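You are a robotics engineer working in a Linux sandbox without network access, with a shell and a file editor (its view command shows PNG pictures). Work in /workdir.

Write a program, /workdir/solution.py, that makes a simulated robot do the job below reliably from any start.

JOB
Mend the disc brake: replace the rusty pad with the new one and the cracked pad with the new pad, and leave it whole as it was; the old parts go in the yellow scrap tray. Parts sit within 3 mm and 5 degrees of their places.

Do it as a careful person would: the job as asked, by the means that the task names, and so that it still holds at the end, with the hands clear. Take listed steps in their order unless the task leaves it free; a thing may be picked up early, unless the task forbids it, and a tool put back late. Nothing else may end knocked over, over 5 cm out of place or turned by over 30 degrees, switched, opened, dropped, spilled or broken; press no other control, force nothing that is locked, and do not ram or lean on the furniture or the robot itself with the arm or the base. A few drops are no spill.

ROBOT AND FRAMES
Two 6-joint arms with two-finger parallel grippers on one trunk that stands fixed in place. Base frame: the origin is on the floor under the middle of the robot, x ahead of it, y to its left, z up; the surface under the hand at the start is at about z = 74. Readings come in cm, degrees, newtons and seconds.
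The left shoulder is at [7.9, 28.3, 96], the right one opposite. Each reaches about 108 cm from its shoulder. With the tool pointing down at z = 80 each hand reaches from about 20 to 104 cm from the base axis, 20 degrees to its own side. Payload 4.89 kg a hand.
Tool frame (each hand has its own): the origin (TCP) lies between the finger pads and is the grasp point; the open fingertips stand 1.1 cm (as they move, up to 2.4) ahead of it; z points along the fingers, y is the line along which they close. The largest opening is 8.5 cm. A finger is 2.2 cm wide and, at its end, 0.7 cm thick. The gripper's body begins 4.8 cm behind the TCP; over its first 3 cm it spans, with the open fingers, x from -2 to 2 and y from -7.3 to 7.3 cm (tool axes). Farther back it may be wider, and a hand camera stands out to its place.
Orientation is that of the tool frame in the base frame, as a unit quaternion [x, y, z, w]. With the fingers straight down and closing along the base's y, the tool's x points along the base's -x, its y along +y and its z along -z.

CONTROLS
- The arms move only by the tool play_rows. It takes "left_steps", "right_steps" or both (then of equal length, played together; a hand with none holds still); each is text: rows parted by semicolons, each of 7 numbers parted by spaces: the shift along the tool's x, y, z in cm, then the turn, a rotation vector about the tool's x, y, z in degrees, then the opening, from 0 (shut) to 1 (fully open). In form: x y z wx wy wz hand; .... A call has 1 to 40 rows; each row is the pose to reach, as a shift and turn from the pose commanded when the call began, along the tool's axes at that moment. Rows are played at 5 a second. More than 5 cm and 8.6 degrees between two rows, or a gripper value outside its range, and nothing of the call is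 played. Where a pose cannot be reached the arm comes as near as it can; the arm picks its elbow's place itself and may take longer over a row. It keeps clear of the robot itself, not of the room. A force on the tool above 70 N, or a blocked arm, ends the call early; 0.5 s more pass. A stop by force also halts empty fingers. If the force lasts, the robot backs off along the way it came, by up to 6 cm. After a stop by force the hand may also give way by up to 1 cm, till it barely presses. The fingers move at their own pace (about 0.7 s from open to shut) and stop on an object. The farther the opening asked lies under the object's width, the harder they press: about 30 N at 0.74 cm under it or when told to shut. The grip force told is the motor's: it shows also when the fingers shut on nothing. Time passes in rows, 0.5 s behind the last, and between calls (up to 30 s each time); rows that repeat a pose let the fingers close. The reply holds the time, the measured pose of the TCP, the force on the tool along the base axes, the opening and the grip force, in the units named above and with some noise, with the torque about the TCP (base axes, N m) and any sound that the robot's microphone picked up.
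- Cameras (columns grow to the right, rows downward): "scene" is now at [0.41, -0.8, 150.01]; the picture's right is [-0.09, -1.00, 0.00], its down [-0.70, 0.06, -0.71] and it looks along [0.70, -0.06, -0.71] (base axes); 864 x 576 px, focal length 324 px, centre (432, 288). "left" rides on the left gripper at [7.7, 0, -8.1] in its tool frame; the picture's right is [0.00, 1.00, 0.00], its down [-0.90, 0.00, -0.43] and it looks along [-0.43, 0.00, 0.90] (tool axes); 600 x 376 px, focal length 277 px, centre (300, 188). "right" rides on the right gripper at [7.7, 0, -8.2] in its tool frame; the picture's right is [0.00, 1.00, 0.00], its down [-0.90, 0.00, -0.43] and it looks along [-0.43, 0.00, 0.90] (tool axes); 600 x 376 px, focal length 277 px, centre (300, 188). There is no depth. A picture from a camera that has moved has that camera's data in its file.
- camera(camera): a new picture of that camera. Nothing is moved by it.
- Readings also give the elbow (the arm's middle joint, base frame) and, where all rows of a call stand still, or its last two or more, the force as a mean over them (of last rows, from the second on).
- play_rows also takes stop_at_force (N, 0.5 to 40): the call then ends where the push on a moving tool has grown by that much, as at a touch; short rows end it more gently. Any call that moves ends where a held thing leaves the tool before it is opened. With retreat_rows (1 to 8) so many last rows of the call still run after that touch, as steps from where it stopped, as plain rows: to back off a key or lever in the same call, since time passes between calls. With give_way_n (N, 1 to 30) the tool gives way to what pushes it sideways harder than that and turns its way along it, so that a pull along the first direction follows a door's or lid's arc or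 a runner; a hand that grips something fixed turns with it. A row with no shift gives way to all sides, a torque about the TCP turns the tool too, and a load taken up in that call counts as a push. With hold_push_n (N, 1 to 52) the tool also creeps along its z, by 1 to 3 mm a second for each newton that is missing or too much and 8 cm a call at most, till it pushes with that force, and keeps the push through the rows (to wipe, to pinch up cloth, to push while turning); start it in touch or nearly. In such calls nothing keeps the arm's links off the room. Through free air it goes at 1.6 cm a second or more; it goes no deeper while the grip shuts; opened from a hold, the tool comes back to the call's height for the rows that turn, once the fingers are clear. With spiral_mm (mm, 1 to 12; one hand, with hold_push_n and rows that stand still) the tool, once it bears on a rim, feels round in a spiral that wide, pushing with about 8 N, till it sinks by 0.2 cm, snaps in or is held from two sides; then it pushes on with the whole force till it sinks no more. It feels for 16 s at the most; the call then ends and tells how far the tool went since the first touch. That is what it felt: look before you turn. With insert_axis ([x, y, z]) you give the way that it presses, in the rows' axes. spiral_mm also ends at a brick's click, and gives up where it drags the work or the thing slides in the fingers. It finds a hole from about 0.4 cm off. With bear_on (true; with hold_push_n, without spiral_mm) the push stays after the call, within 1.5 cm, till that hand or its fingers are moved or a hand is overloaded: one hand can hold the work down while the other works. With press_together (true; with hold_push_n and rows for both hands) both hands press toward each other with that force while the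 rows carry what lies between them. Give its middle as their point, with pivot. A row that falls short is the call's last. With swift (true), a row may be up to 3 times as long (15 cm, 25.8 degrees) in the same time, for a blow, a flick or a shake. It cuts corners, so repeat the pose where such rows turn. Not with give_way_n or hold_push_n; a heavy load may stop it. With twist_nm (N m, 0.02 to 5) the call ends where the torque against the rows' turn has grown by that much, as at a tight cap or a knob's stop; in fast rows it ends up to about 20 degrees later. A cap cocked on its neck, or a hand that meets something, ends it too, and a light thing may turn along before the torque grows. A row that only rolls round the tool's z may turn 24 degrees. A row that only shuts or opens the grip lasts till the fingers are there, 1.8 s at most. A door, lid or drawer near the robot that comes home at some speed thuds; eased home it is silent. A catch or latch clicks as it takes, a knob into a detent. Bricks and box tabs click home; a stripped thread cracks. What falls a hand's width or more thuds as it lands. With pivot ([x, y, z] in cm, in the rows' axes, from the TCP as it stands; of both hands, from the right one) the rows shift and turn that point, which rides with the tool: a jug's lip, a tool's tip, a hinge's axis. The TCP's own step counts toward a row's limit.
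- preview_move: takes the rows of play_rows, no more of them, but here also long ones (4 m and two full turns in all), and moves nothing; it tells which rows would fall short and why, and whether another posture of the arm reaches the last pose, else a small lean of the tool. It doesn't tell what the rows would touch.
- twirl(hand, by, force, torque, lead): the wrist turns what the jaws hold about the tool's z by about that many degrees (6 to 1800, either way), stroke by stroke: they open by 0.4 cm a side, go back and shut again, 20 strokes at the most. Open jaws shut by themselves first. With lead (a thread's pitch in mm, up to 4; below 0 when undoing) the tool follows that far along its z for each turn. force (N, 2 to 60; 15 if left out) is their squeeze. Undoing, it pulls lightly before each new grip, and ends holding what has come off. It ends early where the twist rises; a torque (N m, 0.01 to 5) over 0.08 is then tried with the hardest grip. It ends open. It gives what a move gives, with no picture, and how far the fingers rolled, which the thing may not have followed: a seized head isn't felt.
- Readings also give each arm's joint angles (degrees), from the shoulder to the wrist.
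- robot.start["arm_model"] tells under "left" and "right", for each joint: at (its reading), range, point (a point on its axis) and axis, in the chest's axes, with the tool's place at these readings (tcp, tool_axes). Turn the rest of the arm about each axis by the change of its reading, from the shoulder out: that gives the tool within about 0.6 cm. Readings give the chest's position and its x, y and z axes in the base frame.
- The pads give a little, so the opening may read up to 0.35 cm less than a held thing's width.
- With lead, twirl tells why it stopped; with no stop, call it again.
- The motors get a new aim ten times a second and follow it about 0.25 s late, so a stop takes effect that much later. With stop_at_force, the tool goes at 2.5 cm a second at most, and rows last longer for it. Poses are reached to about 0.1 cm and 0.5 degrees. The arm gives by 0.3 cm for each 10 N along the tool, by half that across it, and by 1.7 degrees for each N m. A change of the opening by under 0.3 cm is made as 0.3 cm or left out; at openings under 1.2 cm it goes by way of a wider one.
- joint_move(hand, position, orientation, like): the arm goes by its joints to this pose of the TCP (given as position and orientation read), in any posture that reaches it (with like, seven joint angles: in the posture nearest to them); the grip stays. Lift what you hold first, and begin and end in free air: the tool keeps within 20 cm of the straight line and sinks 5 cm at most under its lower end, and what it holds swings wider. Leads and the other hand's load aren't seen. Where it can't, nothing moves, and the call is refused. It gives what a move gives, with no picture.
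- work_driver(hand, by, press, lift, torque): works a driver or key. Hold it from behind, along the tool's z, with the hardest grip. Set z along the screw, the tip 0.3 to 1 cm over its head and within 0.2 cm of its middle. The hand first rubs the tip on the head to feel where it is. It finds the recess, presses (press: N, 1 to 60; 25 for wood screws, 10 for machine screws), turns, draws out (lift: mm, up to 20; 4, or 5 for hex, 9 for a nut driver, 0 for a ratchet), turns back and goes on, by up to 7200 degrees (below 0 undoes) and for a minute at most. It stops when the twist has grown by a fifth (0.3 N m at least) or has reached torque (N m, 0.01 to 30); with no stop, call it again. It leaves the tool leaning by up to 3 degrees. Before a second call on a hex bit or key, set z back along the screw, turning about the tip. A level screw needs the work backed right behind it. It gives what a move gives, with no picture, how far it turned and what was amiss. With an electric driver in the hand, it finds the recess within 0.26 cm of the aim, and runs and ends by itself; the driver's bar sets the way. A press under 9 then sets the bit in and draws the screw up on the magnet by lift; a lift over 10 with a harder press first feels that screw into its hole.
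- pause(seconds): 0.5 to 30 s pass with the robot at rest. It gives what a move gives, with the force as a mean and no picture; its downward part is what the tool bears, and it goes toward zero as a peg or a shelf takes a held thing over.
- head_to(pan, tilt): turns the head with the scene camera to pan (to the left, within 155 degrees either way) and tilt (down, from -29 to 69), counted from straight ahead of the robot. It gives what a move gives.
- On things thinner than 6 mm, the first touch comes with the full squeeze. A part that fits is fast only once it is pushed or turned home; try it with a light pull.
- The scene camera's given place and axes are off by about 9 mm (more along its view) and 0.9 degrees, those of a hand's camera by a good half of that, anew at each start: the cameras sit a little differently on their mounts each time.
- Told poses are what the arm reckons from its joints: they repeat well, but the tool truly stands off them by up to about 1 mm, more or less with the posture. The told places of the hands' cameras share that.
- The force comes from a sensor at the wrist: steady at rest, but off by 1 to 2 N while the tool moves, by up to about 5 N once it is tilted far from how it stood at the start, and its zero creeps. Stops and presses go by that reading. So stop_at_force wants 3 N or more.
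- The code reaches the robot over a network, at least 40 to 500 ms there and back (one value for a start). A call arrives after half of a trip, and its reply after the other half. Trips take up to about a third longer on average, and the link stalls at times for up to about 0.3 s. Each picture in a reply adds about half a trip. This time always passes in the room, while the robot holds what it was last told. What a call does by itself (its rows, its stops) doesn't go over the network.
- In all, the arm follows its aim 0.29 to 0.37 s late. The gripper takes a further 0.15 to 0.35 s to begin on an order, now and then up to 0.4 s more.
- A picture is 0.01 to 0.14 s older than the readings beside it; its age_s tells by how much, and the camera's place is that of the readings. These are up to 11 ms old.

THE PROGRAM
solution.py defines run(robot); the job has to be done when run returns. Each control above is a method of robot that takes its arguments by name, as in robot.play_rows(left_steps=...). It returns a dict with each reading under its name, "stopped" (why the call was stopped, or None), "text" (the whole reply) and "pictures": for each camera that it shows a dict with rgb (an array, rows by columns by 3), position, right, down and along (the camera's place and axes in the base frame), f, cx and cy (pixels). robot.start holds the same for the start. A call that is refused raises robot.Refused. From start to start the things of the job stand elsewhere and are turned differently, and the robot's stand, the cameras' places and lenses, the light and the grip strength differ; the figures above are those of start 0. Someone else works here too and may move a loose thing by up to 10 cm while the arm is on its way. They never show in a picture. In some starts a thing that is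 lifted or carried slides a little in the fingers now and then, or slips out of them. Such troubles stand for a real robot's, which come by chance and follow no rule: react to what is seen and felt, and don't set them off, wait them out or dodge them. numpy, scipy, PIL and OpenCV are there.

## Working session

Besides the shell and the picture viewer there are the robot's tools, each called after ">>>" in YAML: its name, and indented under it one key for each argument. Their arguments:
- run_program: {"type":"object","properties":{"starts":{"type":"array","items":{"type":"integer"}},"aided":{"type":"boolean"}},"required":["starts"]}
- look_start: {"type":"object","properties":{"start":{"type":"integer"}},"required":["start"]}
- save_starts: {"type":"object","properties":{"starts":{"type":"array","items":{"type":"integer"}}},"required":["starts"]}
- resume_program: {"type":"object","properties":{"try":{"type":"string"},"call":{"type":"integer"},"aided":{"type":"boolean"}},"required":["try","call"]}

Start 0 reads:
clock: 0.0
left_position: [59.01, 35.68, 107.89]
left_orientation: [0.0, 1.0, 0.0, -0.001]
left_force: [0.0, 0.0, 0.0]
left_torque: [0.0, 0.0, 0.0]
left_opening: 8.52
left_finger_force: 0.0
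left_joint angles: [-7.8, 4.0, 0.0, 95.2, 99.2, 90.0, -7.8]
left_elbow: [9.09, 41.71, 138.4]
right_position: [63.4, -18.96, 102.44]
right_orientation: [0.001, 1.0, 0.001, 0.001]
right_force: [0.0, 0.0, 0.0]
right_torque: [0.0, 0.0, 0.0]
right_opening: 8.52
right_finger_force: 0.0
right_joint angles: [9.4, 17.1, 0.0, 87.8, 104.9, 89.9, 9.4]
right_elbow: [18.2, -39.29, 136.59]
chest position: [0.01, -0.01, 96.0]
chest axes: [[1.0, -0.0004, 0.0], [0.0004, 1.0, 0.0], [0.0, 0.0, 1.0]]
head pan, tilt: [-5.1, 45.0]
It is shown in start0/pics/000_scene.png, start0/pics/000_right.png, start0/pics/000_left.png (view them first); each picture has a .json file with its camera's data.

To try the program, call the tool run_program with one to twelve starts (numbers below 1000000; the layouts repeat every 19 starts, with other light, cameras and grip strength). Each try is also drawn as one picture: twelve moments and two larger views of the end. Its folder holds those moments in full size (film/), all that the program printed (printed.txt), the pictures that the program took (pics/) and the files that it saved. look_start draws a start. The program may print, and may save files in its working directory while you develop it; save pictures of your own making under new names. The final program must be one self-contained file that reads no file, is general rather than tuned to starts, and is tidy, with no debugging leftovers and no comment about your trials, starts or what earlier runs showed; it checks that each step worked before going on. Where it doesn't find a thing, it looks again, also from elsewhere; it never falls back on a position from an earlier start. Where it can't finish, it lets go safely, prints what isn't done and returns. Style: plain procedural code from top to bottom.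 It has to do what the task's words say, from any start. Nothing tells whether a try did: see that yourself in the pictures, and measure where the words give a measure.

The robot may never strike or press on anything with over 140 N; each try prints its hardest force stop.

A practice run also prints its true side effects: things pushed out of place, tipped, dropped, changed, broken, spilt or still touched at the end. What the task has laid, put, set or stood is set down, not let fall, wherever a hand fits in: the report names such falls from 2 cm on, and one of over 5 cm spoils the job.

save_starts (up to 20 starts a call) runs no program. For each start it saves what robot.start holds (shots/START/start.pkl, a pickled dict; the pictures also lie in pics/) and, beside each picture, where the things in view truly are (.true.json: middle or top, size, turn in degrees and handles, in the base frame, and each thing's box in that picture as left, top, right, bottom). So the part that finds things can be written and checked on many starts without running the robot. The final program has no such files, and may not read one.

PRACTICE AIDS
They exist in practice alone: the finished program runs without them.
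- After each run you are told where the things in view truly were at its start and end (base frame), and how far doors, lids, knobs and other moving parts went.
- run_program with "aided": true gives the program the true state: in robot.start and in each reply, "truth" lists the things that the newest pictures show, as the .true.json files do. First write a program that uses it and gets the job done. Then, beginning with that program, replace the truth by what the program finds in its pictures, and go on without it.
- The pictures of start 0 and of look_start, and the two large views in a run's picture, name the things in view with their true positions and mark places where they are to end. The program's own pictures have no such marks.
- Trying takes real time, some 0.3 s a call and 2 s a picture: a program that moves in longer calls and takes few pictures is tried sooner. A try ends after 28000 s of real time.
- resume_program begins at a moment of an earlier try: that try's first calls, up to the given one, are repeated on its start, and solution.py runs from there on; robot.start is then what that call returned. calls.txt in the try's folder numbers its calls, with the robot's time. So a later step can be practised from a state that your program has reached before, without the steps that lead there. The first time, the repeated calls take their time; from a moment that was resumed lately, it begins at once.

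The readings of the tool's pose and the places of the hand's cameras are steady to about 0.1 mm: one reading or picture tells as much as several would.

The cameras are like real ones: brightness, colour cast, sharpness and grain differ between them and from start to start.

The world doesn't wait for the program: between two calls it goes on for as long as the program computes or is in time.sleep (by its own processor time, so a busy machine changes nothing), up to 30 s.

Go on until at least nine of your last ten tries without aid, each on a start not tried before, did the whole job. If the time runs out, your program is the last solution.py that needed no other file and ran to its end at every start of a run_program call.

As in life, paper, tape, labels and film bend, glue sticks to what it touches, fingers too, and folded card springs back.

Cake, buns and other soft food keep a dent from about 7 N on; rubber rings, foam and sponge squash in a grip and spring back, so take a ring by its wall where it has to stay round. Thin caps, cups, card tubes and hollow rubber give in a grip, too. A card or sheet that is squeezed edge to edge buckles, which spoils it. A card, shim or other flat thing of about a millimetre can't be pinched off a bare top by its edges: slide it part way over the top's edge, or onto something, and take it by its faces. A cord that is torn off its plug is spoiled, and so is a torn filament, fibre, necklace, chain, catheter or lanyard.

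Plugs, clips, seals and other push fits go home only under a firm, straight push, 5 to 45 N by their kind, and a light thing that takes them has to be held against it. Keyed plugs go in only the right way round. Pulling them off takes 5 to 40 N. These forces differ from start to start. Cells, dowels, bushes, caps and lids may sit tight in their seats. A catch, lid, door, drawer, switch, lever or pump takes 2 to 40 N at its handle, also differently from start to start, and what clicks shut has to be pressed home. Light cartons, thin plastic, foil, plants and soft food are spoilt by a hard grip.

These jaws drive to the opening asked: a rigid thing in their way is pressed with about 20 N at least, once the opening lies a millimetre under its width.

```bash
cd /workdir; ls -laR . | head -50; cat start0/pics/*.json
```

```text
.:
total 16
drwxr-xr-x  4 agent agent 4096 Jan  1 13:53 .
drwxr-xr-x 22 root  root  4096 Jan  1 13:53 ..
drwxr-xr-x  2 agent agent 4096 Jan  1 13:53 pics
drwxr-xr-x  3 agent agent 4096 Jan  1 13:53 start0

./pics:
total 8
drwxr-xr-x 2 agent agent 4096 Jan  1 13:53 .
drwxr-xr-x 4 agent agent 4096 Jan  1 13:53 ..

./start0:
total 12
drwxr-xr-x 3 agent agent 4096 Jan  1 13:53 .
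drwxr-xr-x 4 agent agent 4096 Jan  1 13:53 ..
drwxr-xr-x 2 agent agent 4096 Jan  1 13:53 pics

./start0/pics:
total 1396
drwxr-xr-x 2 agent agent   4096 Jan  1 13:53 .
drwxr-xr-x 3 agent agent   4096 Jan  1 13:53 ..
-rw-r--r-- 1 agent agent    193 Jan  1  1970 000_left.json
-rw-r--r-- 1 agent agent 332424 Jan  1  1970 000_left.png
-rw-r--r-- 1 agent agent    190 Jan  1  1970 000_right.json
-rw-r--r-- 1 agent agent 353501 Jan  1  1970 000_right.png
-rw-r--r-- 1 agent agent    193 Jan  1  1970 000_scene.json
-rw-r--r-- 1 agent agent 712799 Jan  1  1970 000_scene.png
{"position": [51.41, 35.6, 116.18], "right": [-0.0017, 1.0, -0.0005], "down": [0.9031, 0.0018, 0.4294], "along": [0.4294, 0.0003, -0.9031], "f": 277.2, "cx": 300.0, "cy": 188.0, "age_s": 0.032}{"position": [55.69, -19.04, 110.57], "right": [0.0, 1.0, 0.0012], "down": [0.9021, -0.0006, 0.4314], "along": [0.4314, 0.001, -0.9021], "f": 277.2, "cx": 300.0, "cy": 188.0, "age_s": 0.021}{"position": [0.41, -0.8, 150.01], "right": [-0.0895, -0.996, 0.0], "down": [-0.704, 0.0633, -0.7074], "along": [0.7045, -0.0633, -0.7068], "f": 324.2, "cx": 432.0, "cy": 288.0, "age_s": 0.047}
```

View /workdir/start0/pics/000_scene.png

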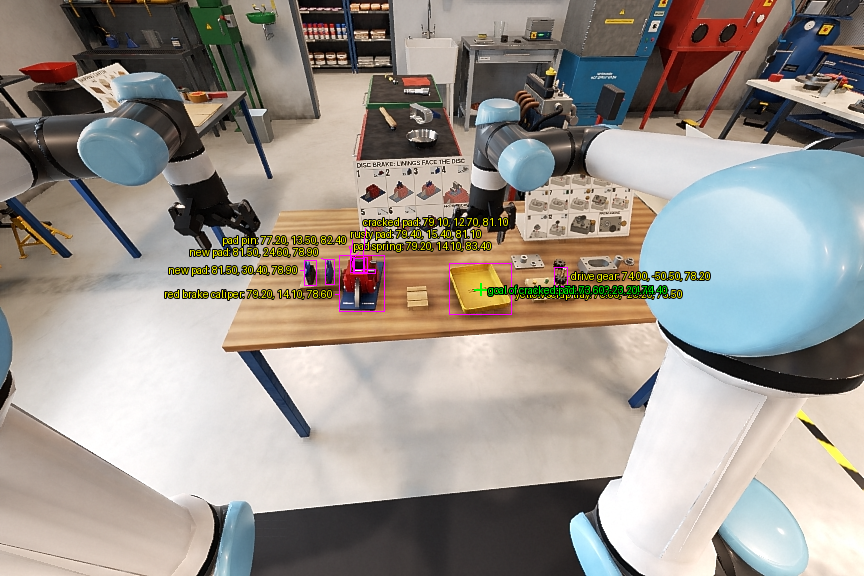

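View /workdir/start0/pics/000_right.png

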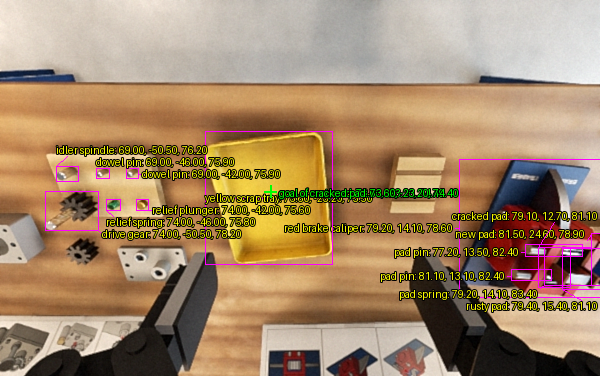

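View /workdir/start0/pics/000_left.png

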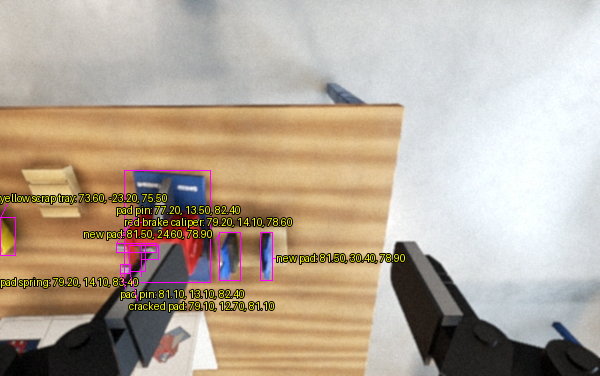

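>>> save_starts:
  starts: [0,1,2,3,4,5,6,7,8,9,10,11,12,13,14,15,16,17,18]

```text
shots/0: start.pkl, pics/000_scene.true.json, pics/000_right.true.json, pics/000_left.true.json
shots/1: start.pkl, pics/000_scene.true.json, pics/000_right.true.json, pics/000_left.true.json
shots/2: start.pkl, pics/000_scene.true.json, pics/000_right.true.json, pics/000_left.true.json
shots/3: start.pkl, pics/000_scene.true.json, pics/000_right.true.json, pics/000_left.true.json
shots/4: start.pkl, pics/000_scene.true.json, pics/000_right.true.json, pics/000_left.true.json
shots/5: start.pkl, pics/000_scene.true.json, pics/000_right.true.json, pics/000_left.true.json
shots/6: start.pkl, pics/000_scene.true.json, pics/000_right.true.json, pics/000_left.true.json
shots/7: start.pkl, pics/000_scene.true.json, pics/000_right.true.json, pics/000_left.true.json
shots/8: start.pkl, pics/000_scene.true.json, pics/000_right.true.json, pics/000_left.true.json
shots/9: start.pkl, pics/000_scene.true.json, pics/000_right.true.json, pics/000_left.true.json
shots/10: start.pkl, pics/000_scene.true.json, pics/000_right.true.json, pics/000_left.true.json
shots/11: start.pkl, pics/000_scene.true.json, pics/000_right.true.json, pics/000_left.true.json
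shots/12: start.pkl, pics/000_scene.true.json, pics/000_right.true.json, pics/000_left.true.json
shots/13: start.pkl, pics/000_scene.true.json, pics/000_right.true.json, pics/000_left.true.json
shots/14: start.pkl, pics/000_scene.true.json, pics/000_right.true.json, pics/000_left.true.json
shots/15: start.pkl, pics/000_scene.true.json, pics/000_right.true.json, pics/000_left.true.json
shots/16: start.pkl, pics/000_scene.true.json, pics/000_right.true.json, pics/000_left.true.json
shots/17: start.pkl, pics/000_scene.true.json, pics/000_right.true.json, pics/000_left.true.json
shots/18: start.pkl, pics/000_scene.true.json, pics/000_right.true.json, pics/000_left.true.json
```

```bash
cd /workdir; ls shots/0 shots/0/pics; cat shots/0/pics/000_scene.true.json; python3 -c "
import pickle
d=pickle.load(open('shots/0/start.pkl','rb'))
for k,v in d.items():
    if k!='pictures': print(k,repr(v))
print(d['pictures'].keys(), d['pictures']['left'].keys())
"; nproc; free -g; python3 -V; pip list 2>/dev/null
```

```text
shots/0:
pics
start.pkl

shots/0/pics:
000_left.json
000_left.png
000_left.true.json
000_right.json
000_right.png
000_right.true.json
000_scene.json
000_scene.png
000_scene.true.json
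{"time_s": 0.0, "things": [{"name": "red brake caliper", "centre": [79.2, 14.1, 78.6], "size": [9.3, 22.4, 11.2], "yaw": 84.0, "tilt": 90, "foot_top_z": [74.0, 83.3], "box": [339, 255, 384, 311]}, {"name": "new pad", "centre": [81.5, 30.4, 78.9], "size": [1.4, 6.2, 8.7], "yaw": 90.0, "tilt": 0, "foot_top_z": [74.6, 83.3], "box": [304, 260, 316, 285]}, {"name": "new pad", "centre": [81.5, 24.6, 78.9], "size": [1.4, 6.2, 8.7], "yaw": -90.0, "tilt": 0, "foot_top_z": [74.6, 83.3], "box": [325, 259, 334, 284]}, {"name": "pad spring", "centre": [79.2, 14.1, 83.4], "size": [3.0, 5.6, 3.2], "yaw": -96.0, "tilt": 0, "foot_top_z": [81.8, 85.0], "box": [353, 258, 364, 272]}, {"name": "pad pin", "centre": [77.2, 13.5, 82.4], "size": [1.2, 1.2, 8.7], "yaw": -96.0, "tilt": 90, "foot_top_z": [81.8, 83.0], "box": [353, 269, 375, 273]}, {"name": "pad pin", "centre": [81.1, 13.1, 82.4], "size": [1.2, 1.2, 8.7], "yaw": -96.0, "tilt": 90, "foot_top_z": [81.8, 83.0]}, {"name": "rusty pad", "centre": [79.4, 15.4, 81.1], "size": [1.4, 6.2, 8.7], "yaw": 84.0, "tilt": 0, "foot_top_z": [76.8, 85.5], "box": [350, 257, 354, 272]}, {"name": "cracked pad", "centre": [79.1, 12.7, 81.1], "size": [1.4, 6.2, 8.7], "yaw": -96.0, "tilt": 0, "foot_top_z": [76.8, 85.5], "box": [363, 257, 367, 272]}, {"name": "yellow scrap tray", "top": [73.6, -23.2, 74.4], "size": [13.2, 17.2], "yaw": -83.0}, {"name": "yellow scrap tray", "centre": [73.6, -23.2, 75.5], "size": [15.0, 19.0, 3.0], "yaw": -83.0, "tilt": 0, "foot_top_z": [74.0, 77.0], "box": [449, 263, 511, 314]}, {"name": "dowel pin", "centre": [69.0, -42.0, 75.9], "size": [0.8, 0.8, 2.4], "yaw": -90.0, "tilt": 0, "foot_top_z": [74.7, 77.1]}, {"name": "relief plunger", "centre": [74.0, -42.0, 75.6], "size": [1.2, 1.2, 1.8], "yaw": -90.0, "tilt": 0, "foot_top_z":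 [74.7, 76.5]}, {"name": "dowel pin", "centre": [69.0, -46.0, 75.9], "size": [0.8, 0.8, 2.4], "yaw": -90.0, "tilt": 0, "foot_top_z": [74.7, 77.1]}, {"name": "relief spring", "centre": [74.0, -46.0, 75.8], "size": [1.2, 1.2, 2.2], "yaw": -90.0, "tilt": 0, "foot_top_z": [74.7, 76.9]}, {"name": "idler spindle", "centre": [69.0, -50.5, 76.2], "size": [1.2, 1.2, 3.0], "yaw": -90.0, "tilt": 0, "foot_top_z": [74.7, 77.7]}, {"name": "drive gear", "centre": [74.0, -50.5, 78.2], "size": [3.8, 3.7, 7.0], "yaw": -90.0, "tilt": 0, "foot_top_z": [74.7, 81.7], "box": [554, 267, 567, 286]}]}stopped None
text 'clock: 0.0\nleft_position: [59.01, 35.68, 107.89]\nleft_orientation: [0.0, 1.0, 0.0, -0.001]\nleft_force: [0.0, 0.0, 0.0]\nleft_torque: [0.0, 0.0, 0.0]\nleft_opening: 8.52\nleft_finger_force: 0.0\nleft_joint angles: [-7.8, 4.0, 0.0, 95.2, 99.2, 90.0, -7.8]\nleft_elbow: [9.09, 41.71, 138.4]\nright_position: [63.4, -18.96, 102.44]\nright_orientation: [0.001, 1.0, 0.001, 0.001]\nright_force: [0.0, 0.0, 0.0]\nright_torque: [0.0, 0.0, 0.0]\nright_opening: 8.52\nright_finger_force: 0.0\nright_joint angles: [9.4, 17.1, 0.0, 87.8, 104.9, 89.9, 9.4]\nright_elbow: [18.2, -39.29, 136.59]\nchest position: [0.01, -0.01, 96.0]\nchest axes: [[1.0, -0.0004, 0.0], [0.0004, 1.0, 0.0], [0.0, 0.0, 1.0]]\nhead pan, tilt: [-5.1, 45.0]'
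clock 0.0
left_position [59.01, 35.68, 107.89]
left_orientation [0.0, 1.0, 0.0, -0.001]
left_force [0.0, 0.0, 0.0]
left_torque [0.0, 0.0, 0.0]
left_opening 8.52
left_finger_force 0.0
left_joint angles [-7.8, 4.0, 0.0, 95.2, 99.2, 90.0, -7.8]
left_elbow [9.09, 41.71, 138.4]
right_position [63.4, -18.96, 102.44]
right_orientation [0.001, 1.0, 0.001, 0.001]
right_force [0.0, 0.0, 0.0]
right_torque [0.0, 0.0, 0.0]
right_opening 8.52
right_finger_force 0.0
right_joint angles [9.4, 17.1, 0.0, 87.8, 104.9, 89.9, 9.4]
right_elbow [18.2, -39.29, 136.59]
chest position [0.01, -0.01, 96.0]
chest axes [[1.0, -0.0004, 0.0], [0.0004, 1.0, 0.0], [0.0, 0.0, 1.0]]
head pan, tilt [-5.1, 45.0]
arm_model {'left': {'at': [-7.77, 4.04, 0.0, 95.18, 99.16, 89.99, -7.77], 'range': [[-170.0, 170.0], [-95.0, 112.0], [0.0, 0.0], [2.0, 164.0], [-66.0, 273.0], [-170.0, 170.0], [-175.0, 175.0]], 'point': [[6.0, 42.0, 0.0], [7.87, 28.33, 0.0], [7.87, 28.33, 0.0], [9.06, 41.71, 42.39], [47.4, 46.94, 36.11], [49.12, 34.36, 36.11], [59.01, 35.71, 26.1]], 'axis': [[0.0, 0.0, -1.0], [-0.1353, 0.9908, 0.0], [0.0, 0.0, 0.0], [-0.1353, 0.9908, 0.0], [0.1353, -0.9908, 0.0], [0.9908, 0.1353, -0.0011], [0.0011, 0.0003, 1.0]], 'slides': [False, False, False, False, False, False, False], 'tcp': [59.0, 35.71, 11.9], 'tool_axes': [[-1.0, -0.0001, 0.0011], [-0.0001, 1.0, -0.0003], [-0.0011, -0.0003, -1.0]]}, 'right': {'at': [9.36, 17.05, 0.0, 87.75, 104.86, 89.92, 9.44], 'range': [[-170.0, 170.0], [-95.0, 112.0], [0.0, 0.0], [2.0, 164.0], [-66.0, 273.0], [-170.0, 170.0], [-175.0, 175.0]], 'point': [[6.0, -42.0, 0.0], [3.76, -28.38, 0.0], [3.76, -28.38, 0.0], [18.18, -39.28, 40.63], [55.58, -33.12, 30.62], [53.51, -20.59, 30.62], [63.39, -18.95, 20.63]], 'axis': [[0.0, 0.0, 1.0], [-0.1626, 0.9867, 0.0], [0.0, 0.0, 0.0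], [-0.1626, 0.9867, 0.0], [0.1626, -0.9867, 0.0], [-0.9867, -0.1626, -0.0011], [0.0009, 0.0015, -1.0]], 'slides': [False, False, False, False, False, False, False], 'tcp': [63.4, -18.93, 6.42], 'tool_axes': [[-1.0, 0.0014, -0.0009], [0.0014, 1.0, 0.0015], [0.0009, 0.0015, -1.0]]}}
dict_keys(['scene', 'right', 'left']) dict_keys(['position', 'right', 'down', 'along', 'f', 'cx', 'cy', 'age_s', 'rgb'])
2
               total        used        free      shared  buff/cache   available
Mem:               3           0           3           0           0           3
Swap:              0           0           0
Python 3.13.15
```

View /workdir/shots/0/pics/000_scene.png

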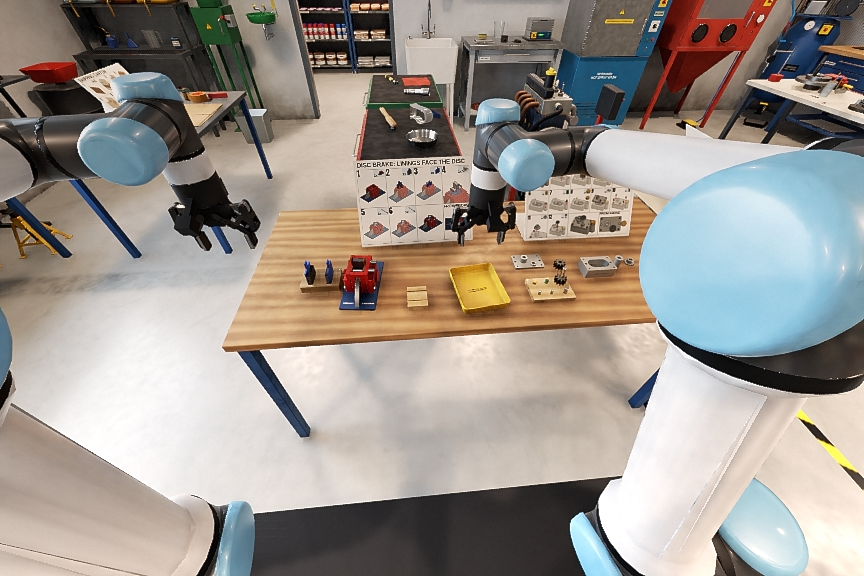

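```bash
cd /workdir; cat > summ.py <<'E'
import json,pickle,glob
for s in range(19):
    d=pickle.load(open(f'shots/{s}/start.pkl','rb'))
    print('==',s,d['left_position'],d['right_position'],d['head pan, tilt'],d['chest position'], [ (k,p['f']) for k,p in d['pictures'].items()])
    seen=set()
    for c in ['scene','left','right']:
        t=json.load(open(f'shots/{s}/pics/000_{c}.true.json'))
        for th in t['things']:
            if 'centre' not in th: continue
            key=(th['name'],tuple(th['centre']))
            if key in seen: continue
            seen.add(key)
            if any(w in th['name'] for w in ['pad','caliper','tray']):
                print('   ',th['name'],th['centre'],th['size'],th['yaw'],th['tilt'])
    print('    others:',sorted({k[0] for k in seen if not any(w in k[0] for w in ['pad','caliper','tray'])}))
E
python3 summ.py
```

```text
== 0 [59.01, 35.68, 107.89] [63.4, -18.96, 102.44] [-5.1, 45.0] [0.01, -0.01, 96.0] [('scene', 324.2), ('right', 277.2), ('left', 277.2)]
    red brake caliper [79.2, 14.1, 78.6] [9.3, 22.4, 11.2] 84.0 90
    new pad [81.5, 30.4, 78.9] [1.4, 6.2, 8.7] 90.0 0
    new pad [81.5, 24.6, 78.9] [1.4, 6.2, 8.7] -90.0 0
    pad spring [79.2, 14.1, 83.4] [3.0, 5.6, 3.2] -96.0 0
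    pad pin [77.2, 13.5, 82.4] [1.2, 1.2, 8.7] -96.0 90
    pad pin [81.1, 13.1, 82.4] [1.2, 1.2, 8.7] -96.0 90
    rusty pad [79.4, 15.4, 81.1] [1.4, 6.2, 8.7] 84.0 0
    cracked pad [79.1, 12.7, 81.1] [1.4, 6.2, 8.7] -96.0 0
    yellow scrap tray [73.6, -23.2, 75.5] [15.0, 19.0, 3.0] -83.0 0
    others: ['dowel pin', 'drive gear', 'idler spindle', 'relief plunger', 'relief spring']
== 1 [51.08, 33.7, 108.75] [54.67, -12.26, 109.16] [5.2, 41.9] [-0.0, -0.02, 96.0] [('scene', 336.4), ('right', 277.2), ('left', 277.2)]
    red brake caliper [83.8, 12.2, 78.6] [9.3, 22.4, 11.2] 111.0 90
    new pad [81.5, 30.4, 78.9] [1.4, 6.2, 8.7] 90.0 0
    new pad [81.5, 24.6, 78.9] [1.4, 6.2, 8.7] -90.0 0
    pad spring [83.8, 12.2, 83.4] [3.0, 5.6, 3.2] -69.0 0
    pad pin [82.2, 10.8, 82.4] [1.2, 1.2, 8.7] -69.0 90
    rusty pad [83.3, 13.5, 81.1] [1.4, 6.2, 8.7] 111.0 0
    cracked pad [84.3, 10.9, 81.1] [1.4, 6.2, 8.7] -69.0 0
    others: []
== 2 [58.21, 31.35, 110.52] [64.6, -15.56, 104.26] [-2.0, 42.2] [-0.0, -0.01, 95.99] [('scene', 395.5), ('right', 277.2), ('left', 277.2)]
    red brake caliper [83.8, 13.0, 78.6] [9.3, 22.4, 11.2] 69.0 90
    new pad [86.5, 30.4, 78.9] [1.4, 6.2, 8.7] 90.0 0
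    new pad [86.5, 24.6, 78.9] [1.4, 6.2, 8.7] -90.0 0
    pad spring [83.8, 13.0, 83.4] [3.0, 5.6, 3.2] -111.0 0
    pad pin [81.7, 13.0, 82.4] [1.2, 1.2, 8.7] -111.0 90
    pad pin [85.4, 11.5, 82.4] [1.2, 1.2, 8.7] -111.0 90
    rusty pad [84.3, 14.3, 81.1] [1.4, 6.2, 8.7] 69.0 0
    cracked pad [83.3, 11.7, 81.1] [1.4, 6.2, 8.7] -111.0 0
    yellow scrap tray [89.5, -20.6, 75.5] [15.0, 19.0, 3.0] -59.0 0
    others: ['dowel pin', 'relief plunger', 'relief spring']
== 3 [58.66, 24.33, 104.34] [53.53, -28.29, 110.94] [-6.4, 43.7] [-0.01, -0.0, 95.99] [('scene', 441.3), ('right', 277.2), ('left', 277.2)]
    red brake caliper [77.1, -4.9, 78.6] [9.3, 22.4, 11.2] 94.0 90
    new pad [81.5, 15.4, 78.9] [1.4, 6.2, 8.7] 90.0 0
    new pad [81.5, 9.6, 78.9] [1.4, 6.2, 8.7] -90.0 0
    pad spring [77.1, -4.9, 83.4] [3.0, 5.6, 3.2] -86.0 0
    pad pin [75.2, -5.8, 82.4] [1.2, 1.2, 8.7] -86.0 90
    pad pin [79.2, -5.5, 82.4] [1.2, 1.2, 8.7] -86.0 90
    rusty pad [77.0, -3.5, 81.1] [1.4, 6.2, 8.7] 94.0 0
    cracked pad [77.2, -6.3, 81.1] [1.4, 6.2, 8.7] -86.0 0
    yellow scrap tray [75.4, -35.5, 75.5] [15.0, 19.0, 3.0] -84.0 0
    others: []
== 4 [51.07, 23.14, 107.16] [53.54, -16.59, 105.52] [5.2, 34.8] [-0.02, 0.0, 96.01] [('scene', 373.0), ('right', 277.2), ('left', 277.2)]
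    red brake caliper [82.6, 3.1, 78.6] [9.3, 22.4, 11.2] 96.0 90
    new pad [81.5, 25.4, 78.9] [1.4, 6.2, 8.7] 90.0 0
    new pad [81.5, 19.6, 78.9] [1.4, 6.2, 8.7] -90.0 0
    pad spring [82.6, 3.1, 83.4] [3.0, 5.6, 3.2] -84.0 0
    pad pin [80.6, 2.1, 82.4] [1.2, 1.2, 8.7] -84.0 90
    pad pin [84.6, 2.5, 82.4] [1.2, 1.2, 8.7] -84.0 90
    rusty pad [82.4, 4.5, 81.1] [1.4, 6.2, 8.7] 96.0 0
    cracked pad [82.7, 1.7, 81.1] [1.4, 6.2, 8.7] -84.0 0
    yellow scrap tray [70.6, -19.9, 75.5] [15.0, 19.0, 3.0] -90.0 0
    others: []
== 5 [53.28, 17.48, 106.01] [62.91, -22.22, 106.76] [-1.2, 43.8] [-0.01, 0.0, 96.01] [('scene', 382.8), ('right', 277.2), ('left', 277.2)]
    red brake caliper [83.4, -0.9, 78.6] [9.3, 22.4, 11.2] 112.0 90
    new pad [81.5, 20.4, 78.9] [1.4, 6.2, 8.7] 90.0 0
    new pad [81.5, 14.6, 78.9] [1.4, 6.2, 8.7] -90.0 0
    pad spring [83.4, -0.9, 83.4] [3.0, 5.6, 3.2] -68.0 0
    pad pin [81.8, -2.4, 82.4] [1.2, 1.2, 8.7] -68.0 90
    rusty pad [82.9, 0.4, 81.1] [1.4, 6.2, 8.7] 112.0 0
    cracked pad [83.9, -2.2, 81.1] [1.4, 6.2, 8.7] -68.0 0
    yellow scrap tray [73.0, -28.1, 75.5] [15.0, 19.0, 3.0] -89.0 0
    others: ['dowel pin', 'relief plunger']
== 6 [70.68, 36.67, 103.22] [58.56, -18.79, 101.85] [-1.7, 42.8] [0.0, 0.02, 96.0] [('scene', 341.8), ('right', 277.2), ('left', 277.2)]
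    red brake caliper [84.4, 11.5, 78.6] [9.3, 22.4, 11.2] 71.0 90
    new pad [86.5, 30.4, 78.9] [1.4, 6.2, 8.7] 90.0 0
    new pad [86.5, 24.6, 78.9] [1.4, 6.2, 8.7] -90.0 0
    pad spring [84.4, 11.5, 83.4] [3.0, 5.6, 3.2] -109.0 0
    pad pin [82.3, 11.4, 82.4] [1.2, 1.2, 8.7] -109.0 90
    pad pin [86.0, 10.2, 82.4] [1.2, 1.2, 8.7] -109.0 90
    rusty pad [84.9, 12.8, 81.1] [1.4, 6.2, 8.7] 71.0 0
    cracked pad [84.0, 10.2, 81.1] [1.4, 6.2, 8.7] -109.0 0
    yellow scrap tray [86.2, -21.8, 75.5] [15.0, 19.0, 3.0] -94.0 0
    others: ['dowel pin', 'idler spindle', 'relief plunger', 'relief spring']
== 7 [55.69, 43.06, 103.38] [54.76, -11.92, 103.74] [12.4, 44.3] [-0.01, 0.01, 95.99] [('scene', 354.5), ('right', 277.2), ('left', 277.2)]
    red brake caliper [85.5, 15.6, 78.6] [9.3, 22.4, 11.2] 83.0 90
    new pad [81.5, 35.4, 78.9] [1.4, 6.2, 8.7] 90.0 0
    new pad [81.5, 29.6, 78.9] [1.4, 6.2, 8.7] -90.0 0
    pad spring [85.5, 15.6, 83.4] [3.0, 5.6, 3.2] -97.0 0
    pad pin [83.5, 15.0, 82.4] [1.2, 1.2, 8.7] -97.0 90
    rusty pad [85.7, 17.0, 81.1] [1.4, 6.2, 8.7] 83.0 0
    cracked pad [85.4, 14.2, 81.1] [1.4, 6.2, 8.7] -97.0 0
    yellow scrap tray [84.6, -10.0, 75.5] [15.0, 19.0, 3.0] -71.0 0
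    others: ['dowel pin', 'relief plunger', 'relief spring']
== 8 [61.49, 23.24, 110.64] [59.62, -42.07, 107.43] [-23.2, 34.7] [0.02, -0.01, 95.98] [('scene', 375.5), ('right', 277.2), ('left', 277.2)]
    red brake caliper [83.5, -9.6, 78.6] [9.3, 22.4, 11.2] 53.0 90
    new pad [81.5, 15.4, 78.9] [1.4, 6.2, 8.7] 90.0 0
    new pad [81.5, 9.6, 78.9] [1.4, 6.2, 8.7] -90.0 0
    pad spring [83.5, -9.6, 83.4] [3.0, 5.6, 3.2] -127.0 0
    pad pin [81.4, -9.0, 82.4] [1.2, 1.2, 8.7] -127.0 90
    pad pin [84.6, -11.5, 82.4] [1.2, 1.2, 8.7] -127.0 90
    rusty pad [84.3, -8.5, 81.1] [1.4, 6.2, 8.7] 53.0 0
    cracked pad [82.7, -10.7, 81.1] [1.4, 6.2, 8.7] -127.0 0
    yellow scrap tray [85.2, -35.4, 75.5] [15.0, 19.0, 3.0] -99.0 0
    others: ['dowel pin', 'drive gear', 'idler spindle', 'relief plunger', 'relief spring']
== 9 [60.51, 39.15, 106.8] [55.15, -10.02, 102.68] [-0.9, 42.4] [0.01, -0.01, 96.01] [('scene', 344.5), ('right', 277.2), ('left', 277.2)]
    red brake caliper [85.7, 13.9, 78.6] [9.3, 22.4, 11.2] 47.0 90
    new pad [86.5, 35.4, 78.9] [1.4, 6.2, 8.7] 90.0 0
    new pad [86.5, 29.6, 78.9] [1.4, 6.2, 8.7] -90.0 0
    pad spring [85.7, 13.9, 83.4] [3.0, 5.6, 3.2] -133.0 0
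    pad pin [83.7, 14.7, 82.4] [1.2, 1.2, 8.7] -133.0 90
    pad pin [86.6, 12.0, 82.4] [1.2, 1.2, 8.7] -133.0 90
    rusty pad [86.6, 14.9, 81.1] [1.4, 6.2, 8.7] 47.0 0
    cracked pad [84.7, 12.9, 81.1] [1.4, 6.2, 8.7] -133.0 0
    yellow scrap tray [80.3, -16.5, 75.5] [15.0, 19.0, 3.0] -76.0 0
    others: ['dowel pin']
== 10 [58.24, 36.75, 110.94] [61.4, -18.12, 100.31] [-4.2, 33.6] [-0.01, -0.0, 96.0] [('scene', 389.3), ('right', 277.2), ('left', 277.2)]
    red brake caliper [78.7, 11.4, 78.6] [9.3, 22.4, 11.2] 84.0 90
    new pad [81.5, 30.4, 78.9] [1.4, 6.2, 8.7] 90.0 0
    new pad [81.5, 24.6, 78.9] [1.4, 6.2, 8.7] -90.0 0
    pad spring [78.7, 11.4, 83.4] [3.0, 5.6, 3.2] -96.0 0
    pad pin [76.7, 10.8, 82.4] [1.2, 1.2, 8.7] -96.0 90
    pad pin [80.7, 10.4, 82.4] [1.2, 1.2, 8.7] -96.0 90
    rusty pad [78.9, 12.7, 81.1] [1.4, 6.2, 8.7] 84.0 0
    cracked pad [78.6, 10.0, 81.1] [1.4, 6.2, 8.7] -96.0 0
    yellow scrap tray [84.2, -24.4, 75.5] [15.0, 19.0, 3.0] -105.0 0
    others: ['dowel pin', 'drive gear', 'idler spindle', 'relief plunger', 'relief spring']
== 11 [51.12, 23.01, 103.39] [53.99, -14.96, 109.73] [-4.4, 42.6] [0.0, -0.02, 96.0] [('scene', 369.6), ('right', 277.2), ('left', 277.2)]
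    red brake caliper [85.0, 5.3, 78.6] [9.3, 22.4, 11.2] 105.0 90
    new pad [81.5, 25.4, 78.9] [1.4, 6.2, 8.7] 90.0 0
    new pad [81.5, 19.6, 78.9] [1.4, 6.2, 8.7] -90.0 0
    pad spring [85.0, 5.3, 83.4] [3.0, 5.6, 3.2] -75.0 0
    pad pin [83.3, 4.0, 82.4] [1.2, 1.2, 8.7] -75.0 90
    pad pin [87.2, 5.1, 82.4] [1.2, 1.2, 8.7] -75.0 90
    rusty pad [84.7, 6.7, 81.1] [1.4, 6.2, 8.7] 105.0 0
    cracked pad [85.4, 4.0, 81.1] [1.4, 6.2, 8.7] -75.0 0
    others: []
== 12 [63.89, 19.88, 109.29] [66.41, -37.3, 103.49] [-7.1, 41.7] [0.03, -0.0, 96.0] [('scene', 363.8), ('right', 277.2), ('left', 277.2)]
    red brake caliper [83.6, -1.9, 78.6] [9.3, 22.4, 11.2] 86.0 90
    new pad [81.5, 15.4, 78.9] [1.4, 6.2, 8.7] 90.0 0
    new pad [81.5, 9.6, 78.9] [1.4, 6.2, 8.7] -90.0 0
    pad spring [83.6, -1.9, 83.4] [3.0, 5.6, 3.2] -94.0 0
    pad pin [81.6, -2.6, 82.4] [1.2, 1.2, 8.7] -94.0 90
    pad pin [85.6, -2.9, 82.4] [1.2, 1.2, 8.7] -94.0 90
    rusty pad [83.7, -0.6, 81.1] [1.4, 6.2, 8.7] 86.0 0
    cracked pad [83.5, -3.3, 81.1] [1.4, 6.2, 8.7] -94.0 0
    yellow scrap tray [84.4, -32.9, 75.5] [15.0, 19.0, 3.0] -114.0 0
    others: ['dowel pin', 'drive gear', 'idler spindle', 'relief plunger', 'relief spring']
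== 13 [61.49, 43.64, 109.13] [70.47, -25.66, 100.64] [3.5, 43.0] [0.0, -0.0, 96.0] [('scene', 322.3), ('right', 277.2), ('left', 277.2)]
    red brake caliper [78.2, 10.9, 78.6] [9.3, 22.4, 11.2] 90.0 90
    new pad [81.5, 35.4, 78.9] [1.4, 6.2, 8.7] 90.0 0
    new pad [81.5, 29.6, 78.9] [1.4, 6.2, 8.7] -90.0 0
    pad spring [78.2, 10.9, 83.4] [3.0, 5.6, 3.2] -90.0 0
    pad pin [76.2, 10.1, 82.4] [1.2, 1.2, 8.7] -90.0 90
    pad pin [80.2, 10.1, 82.4] [1.2, 1.2, 8.7] -90.0 90
    rusty pad [78.2, 12.3, 81.1] [1.4, 6.2, 8.7] 90.0 0
    cracked pad [78.2, 9.5, 81.1] [1.4, 6.2, 8.7] -90.0 0
    yellow scrap tray [79.0, -15.7, 75.5] [15.0, 19.0, 3.0] -92.0 0
    others: ['dowel pin', 'drive gear', 'idler spindle', 'relief plunger', 'relief spring']
== 14 [55.38, 26.44, 108.16] [66.59, -29.53, 103.12] [-1.8, 41.6] [0.01, 0.0, 95.99] [('scene', 352.9), ('right', 277.2), ('left', 277.2)]
    red brake caliper [82.3, 8.4, 78.6] [9.3, 22.4, 11.2] 86.0 90
    new pad [91.5, 25.4, 78.9] [1.4, 6.2, 8.7] 90.0 0
    new pad [91.5, 19.6, 78.9] [1.4, 6.2, 8.7] -90.0 0
    pad spring [82.3, 8.4, 83.4] [3.0, 5.6, 3.2] -94.0 0
    pad pin [80.2, 7.8, 82.4] [1.2, 1.2, 8.7] -94.0 90
    pad pin [84.2, 7.5, 82.4] [1.2, 1.2, 8.7] -94.0 90
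    rusty pad [82.4, 9.8, 81.1] [1.4, 6.2, 8.7] 86.0 0
    cracked pad [82.2, 7.0, 81.1] [1.4, 6.2, 8.7] -94.0 0
    yellow scrap tray [84.1, -28.7, 75.5] [15.0, 19.0, 3.0] -96.0 0
    others: ['dowel pin', 'drive gear', 'idler spindle', 'relief plunger', 'relief spring']
== 15 [65.33, 31.52, 101.21] [52.72, -19.01, 107.36] [3.9, 42.5] [-0.0, 0.01, 96.0] [('scene', 386.0), ('right', 277.2), ('left', 277.2)]
    red brake caliper [87.5, 10.9, 78.6] [9.3, 22.4, 11.2] 94.0 90
    new pad [86.5, 30.4, 78.9] [1.4, 6.2, 8.7] 90.0 0
    new pad [86.5, 24.6, 78.9] [1.4, 6.2, 8.7] -90.0 0
    pad spring [87.5, 10.9, 83.4] [3.0, 5.6, 3.2] -86.0 0
    pad pin [85.6, 10.0, 82.4] [1.2, 1.2, 8.7] -86.0 90
    rusty pad [87.4, 12.3, 81.1] [1.4, 6.2, 8.7] 94.0 0
    cracked pad [87.6, 9.5, 81.1] [1.4, 6.2, 8.7] -86.0 0
    others: ['dowel pin']
== 16 [47.94, 28.93, 108.04] [55.05, -10.52, 110.85] [0.1, 44.4] [0.01, 0.0, 96.0] [('scene', 418.6), ('right', 277.2), ('left', 277.2)]
    red brake caliper [80.6, 19.0, 78.6] [9.3, 22.4, 11.2] 82.0 90
    new pad [86.5, 35.4, 78.9] [1.4, 6.2, 8.7] 90.0 0
    new pad [86.5, 29.6, 78.9] [1.4, 6.2, 8.7] -90.0 0
    pad spring [80.6, 19.0, 83.4] [3.0, 5.6, 3.2] -98.0 0
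    pad pin [78.5, 18.5, 82.4] [1.2, 1.2, 8.7] -98.0 90
    pad pin [82.5, 18.0, 82.4] [1.2, 1.2, 8.7] -98.0 90
    rusty pad [80.8, 20.4, 81.1] [1.4, 6.2, 8.7] 82.0 0
    cracked pad [80.4, 17.7, 81.1] [1.4, 6.2, 8.7] -98.0 0
    yellow scrap tray [80.0, -13.8, 75.5] [15.0, 19.0, 3.0] -77.0 0
    others: []
== 17 [50.71, 23.86, 107.78] [71.7, -27.15, 100.32] [-12.7, 47.0] [-0.01, 0.01, 96.0] [('scene', 370.3), ('right', 277.2), ('left', 277.2)]
    red brake caliper [86.2, 4.3, 78.6] [9.3, 22.4, 11.2] 92.0 90
    new pad [81.5, 25.4, 78.9] [1.4, 6.2, 8.7] 90.0 0
    new pad [81.5, 19.6, 78.9] [1.4, 6.2, 8.7] -90.0 0
    pad spring [86.2, 4.3, 83.4] [3.0, 5.6, 3.2] -88.0 0
    pad pin [84.2, 3.4, 82.4] [1.2, 1.2, 8.7] -88.0 90
    pad pin [88.2, 3.6, 82.4] [1.2, 1.2, 8.7] -88.0 90
    rusty pad [86.1, 5.7, 81.1] [1.4, 6.2, 8.7] 92.0 0
    cracked pad [86.2, 2.9, 81.1] [1.4, 6.2, 8.7] -88.0 0
    yellow scrap tray [85.9, -29.1, 75.5] [15.0, 19.0, 3.0] -51.0 0
    others: ['dowel pin', 'drive gear', 'pump cover', 'relief plunger', 'relief spring']
== 18 [69.39, 40.6, 102.3] [52.31, -20.1, 108.75] [-4.2, 43.0] [0.01, 0.0, 95.99] [('scene', 424.0), ('right', 277.2), ('left', 277.2)]
    red brake caliper [83.2, 9.5, 78.6] [9.3, 22.4, 11.2] 96.0 90
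    new pad [81.5, 25.4, 78.9] [1.4, 6.2, 8.7] 90.0 0
    new pad [81.5, 19.6, 78.9] [1.4, 6.2, 8.7] -90.0 0
    pad spring [83.2, 9.5, 83.4] [3.0, 5.6, 3.2] -84.0 0
    pad pin [81.3, 8.5, 82.4] [1.2, 1.2, 8.7] -84.0 90
    pad pin [85.2, 8.9, 82.4] [1.2, 1.2, 8.7] -84.0 90
    rusty pad [83.0, 10.8, 81.1] [1.4, 6.2, 8.7] 96.0 0
    cracked pad [83.3, 8.1, 81.1] [1.4, 6.2, 8.7] -84.0 0
    others: []
```

```bash
cd /workdir; mkdir -p v; python3 -c "
from PIL import Image
for g in range(4):
    W=Image.new('RGB',(1800,1080))
    for i in range(6):
        s=g*6+i
        if s>18: break
        im=Image.open(f'shots/{s}/pics/000_scene.png').crop((132,100,732,340)).resize((900,360),Image.LANCZOS)
        W.paste(im,((i%2)*900,(i//2)*360))
    W.save(f'v/m{g}.png')
"
```

```text
(no output)
```

View /workdir/v/m0.png

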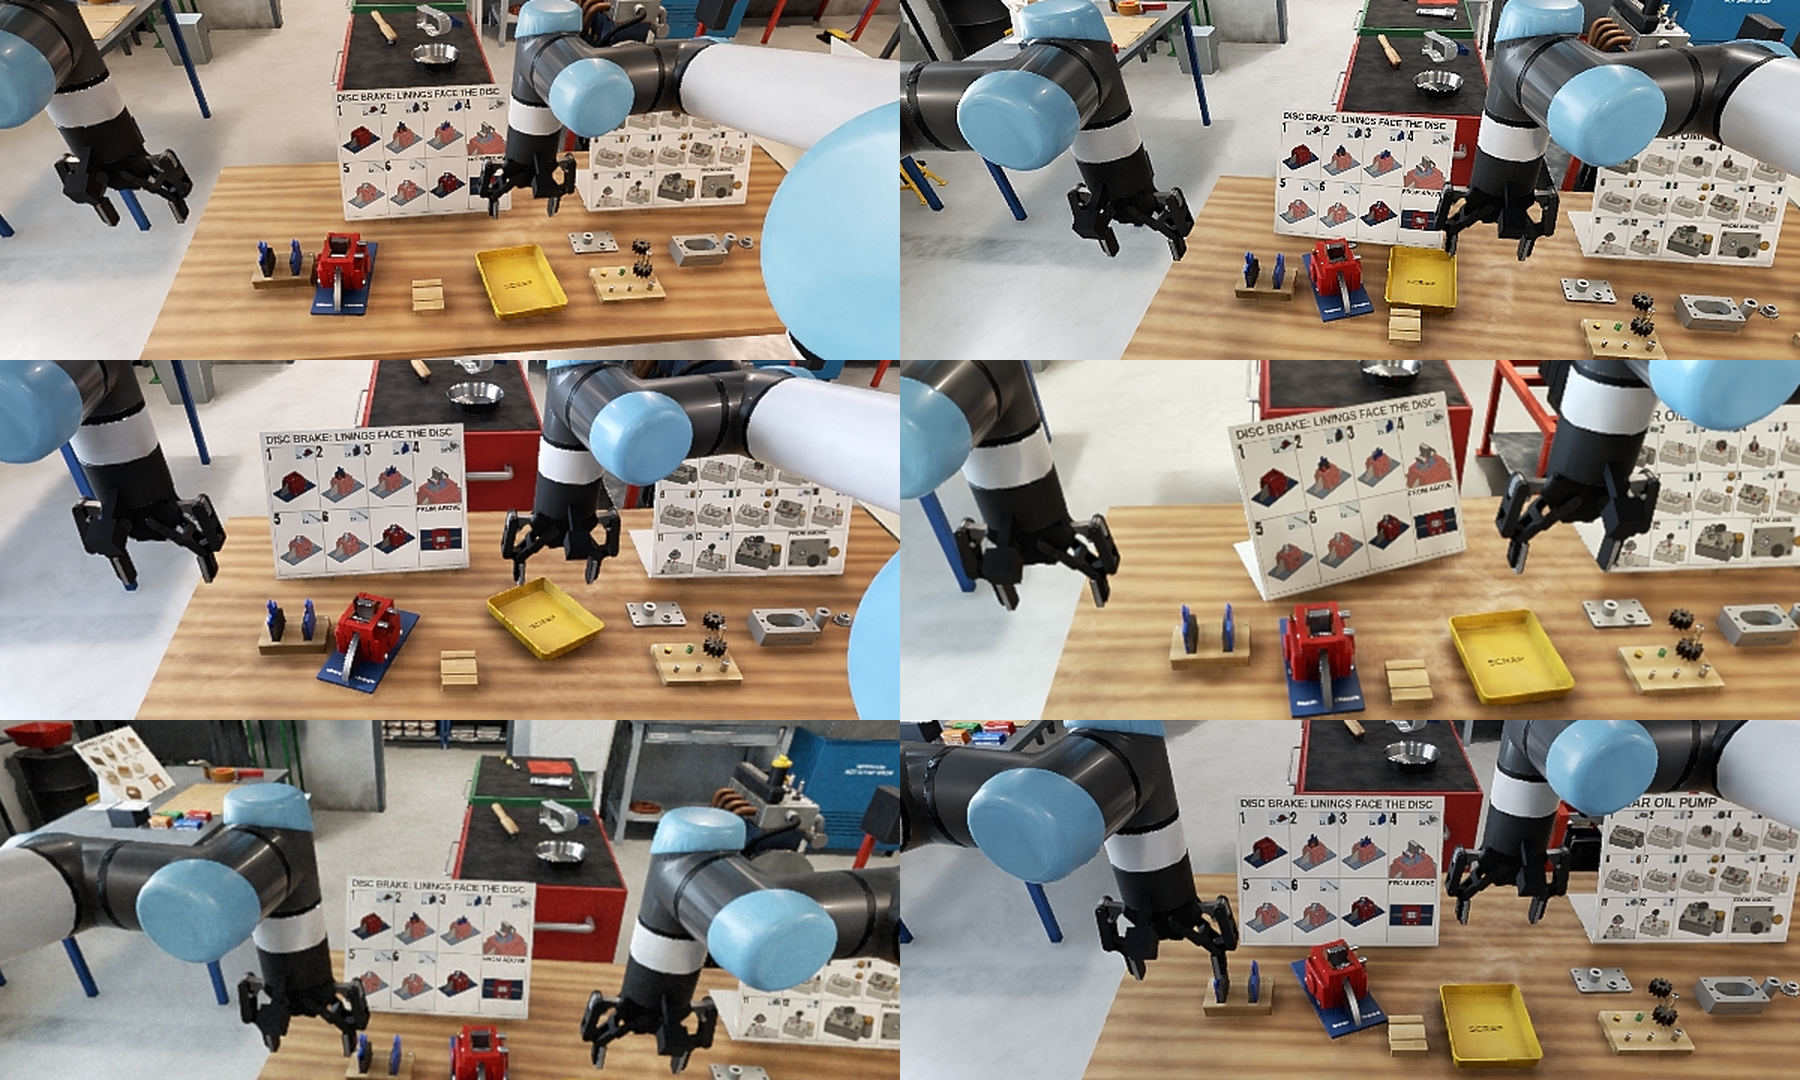

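```bash
cd /workdir; cat > lib0.py <<'E'
import numpy as np, cv2, pickle
from scipy.spatial.transform import Rotation as Rot
from PIL import Image
ST={}
def init(robot):
    ST['robot']=robot; ST['r']=robot.start
    for h in ('left','right'):
        ST[h]=dict(p=np.array(robot.start[h+'_position'],float),R=Rot.from_quat(robot.start[h+'_orientation']).as_matrix(),o=min(1,robot.start[h+'_opening']/8.5))
def down(yaw=0,pitch=0,roll=0):
    # pitch>0: fingers lean toward the heading (tool -x)
    D=np.diag([-1.,1,-1])
    return Rot.from_euler('z',yaw,degrees=True).as_matrix()@Rot.from_euler('x',roll,degrees=True).as_matrix()@Rot.from_euler('y',-pitch,degrees=True).as_matrix()@D
def meas(r,h):
    return np.array(r[h+'_position']),Rot.from_quat(r[h+'_orientation']).as_matrix()
def move(h,p=None,R=None,o=None,step=4.0,astep=7.5,hold=0,**kw):
    s=ST[h]; p=s['p'] if p is None else np.array(p,float); R=s['R'] if R is None else R; o=s['o'] if o is None else o
    while True:
        d=s['R'].T@(p-s['p']); w=Rot.from_matrix(s['R'].T@R).as_rotvec(degrees=True)
        n=max(1,int(np.ceil(max(np.linalg.norm(d)/step,np.linalg.norm(w)/astep))))
        m=min(n,40-hold)
        rows=[list(d*(i+1)/n)+list(w*(i+1)/n)+[o] for i in range(m)]
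        if m==n: rows+=[rows[-1]]*hold
        r=ST['robot'].play_rows(**{h+'_steps':';'.join(' '.join('%.4f'%v for v in row) for row in rows)},**kw)
        ST['r']=r; s['o']=o
        if r['stopped']:
            s['p'],s['R']=meas(r,h); print('STOP',h,r['stopped']); break
        s['p']=s['p']+s['R']@d*m/n; s['R']=s['R']@Rot.from_rotvec(w*m/n,degrees=True).as_matrix()
        if m==n: break
    pm,Rm=meas(r,h)
    print(h,'t=%.1f'%r['clock'],'cmd',s['p'].round(2),'meas',pm,'dang %.2f'%np.degrees(Rot.from_matrix(Rm.T@s['R']).magnitude()),'F',r[h+'_force'],'T',r[h+'_torque'],'open',r[h+'_opening'],r[h+'_finger_force'],list(r.get('pictures',{})))
    return r
CAM=np.array([7.7,0,-8.1]); ALONG=np.array([-0.43,0,0.903])
def look(h,target,dist,R,name=None,o=None):
    p=np.array(target)-R@(CAM+ALONG*dist)
    move(h,p,R,o)
    return snap(h,name)
def snap(h,name=None):
    r=ST['robot'].camera(camera=h)
    pic=r['pictures'][h]
    if name:
        pickle.dump({k:v for k,v in r.items()},open(name+'.pkl','wb'))
        Image.fromarray(pic['rgb']).save(name+'.png')
    return pic
E
cat > mk.sh <<'E'
cat lib0.py $1 > solution.py
E
cat > e1.py <<'E'

def run(robot):
    init(robot)
    move('right',[55,-40,105],down())
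    move('left',[65,10,110],down())
    look('left',[102,-3,86],30,down(0,40),'sheet')
    print(ST['r']['text'])
    c=np.array([79.2,14.1,83])
    move('left',[70,14,105],down())
    look('left',c,18,down(-6,-25),'top')
    look('left',c,17,down(-6,0),'top0')
    look('left',c,20,down(-6,25),'front')
    move('left',[79,14,100],down())
    look('left',c,18,down(84,10),'side1')
    move('left',[79,14,100],down())
    look('left',c,18,down(-96,10),'side2')
    move('left',[79,24,100],down())
    look('left',[81.5,27.5,80],18,down(0,0),'rack')
    look('left',[81.5,27.5,80],20,down(-90,10),'rack2')
    move('left',[70,-4,100],down())
    look('left',[69,-5,76],16,down(0,0),'block')
E
sh mk.sh e1.py; python3 -c "
import json,numpy as np
c=json.load(open('shots/0/pics/000_scene.json'))
for u,v in [(362,247),(480,243),(416,298),(316,285)]:
    d=np.array(c['along'])+np.array(c['right'])*(u-432)/c['f']+np.array(c['down'])*(v-288)/c['f']
    print(np.array(c['position'])+d*(74-150)/d[2])
"
```

```text
[100.47997261  16.89658895  74.01      ]
[ 98.93185244 -28.21631235  74.01      ]
[72.08983921 -2.07177712 74.01      ]
[81.05342385 30.94419577 74.01      ]
```

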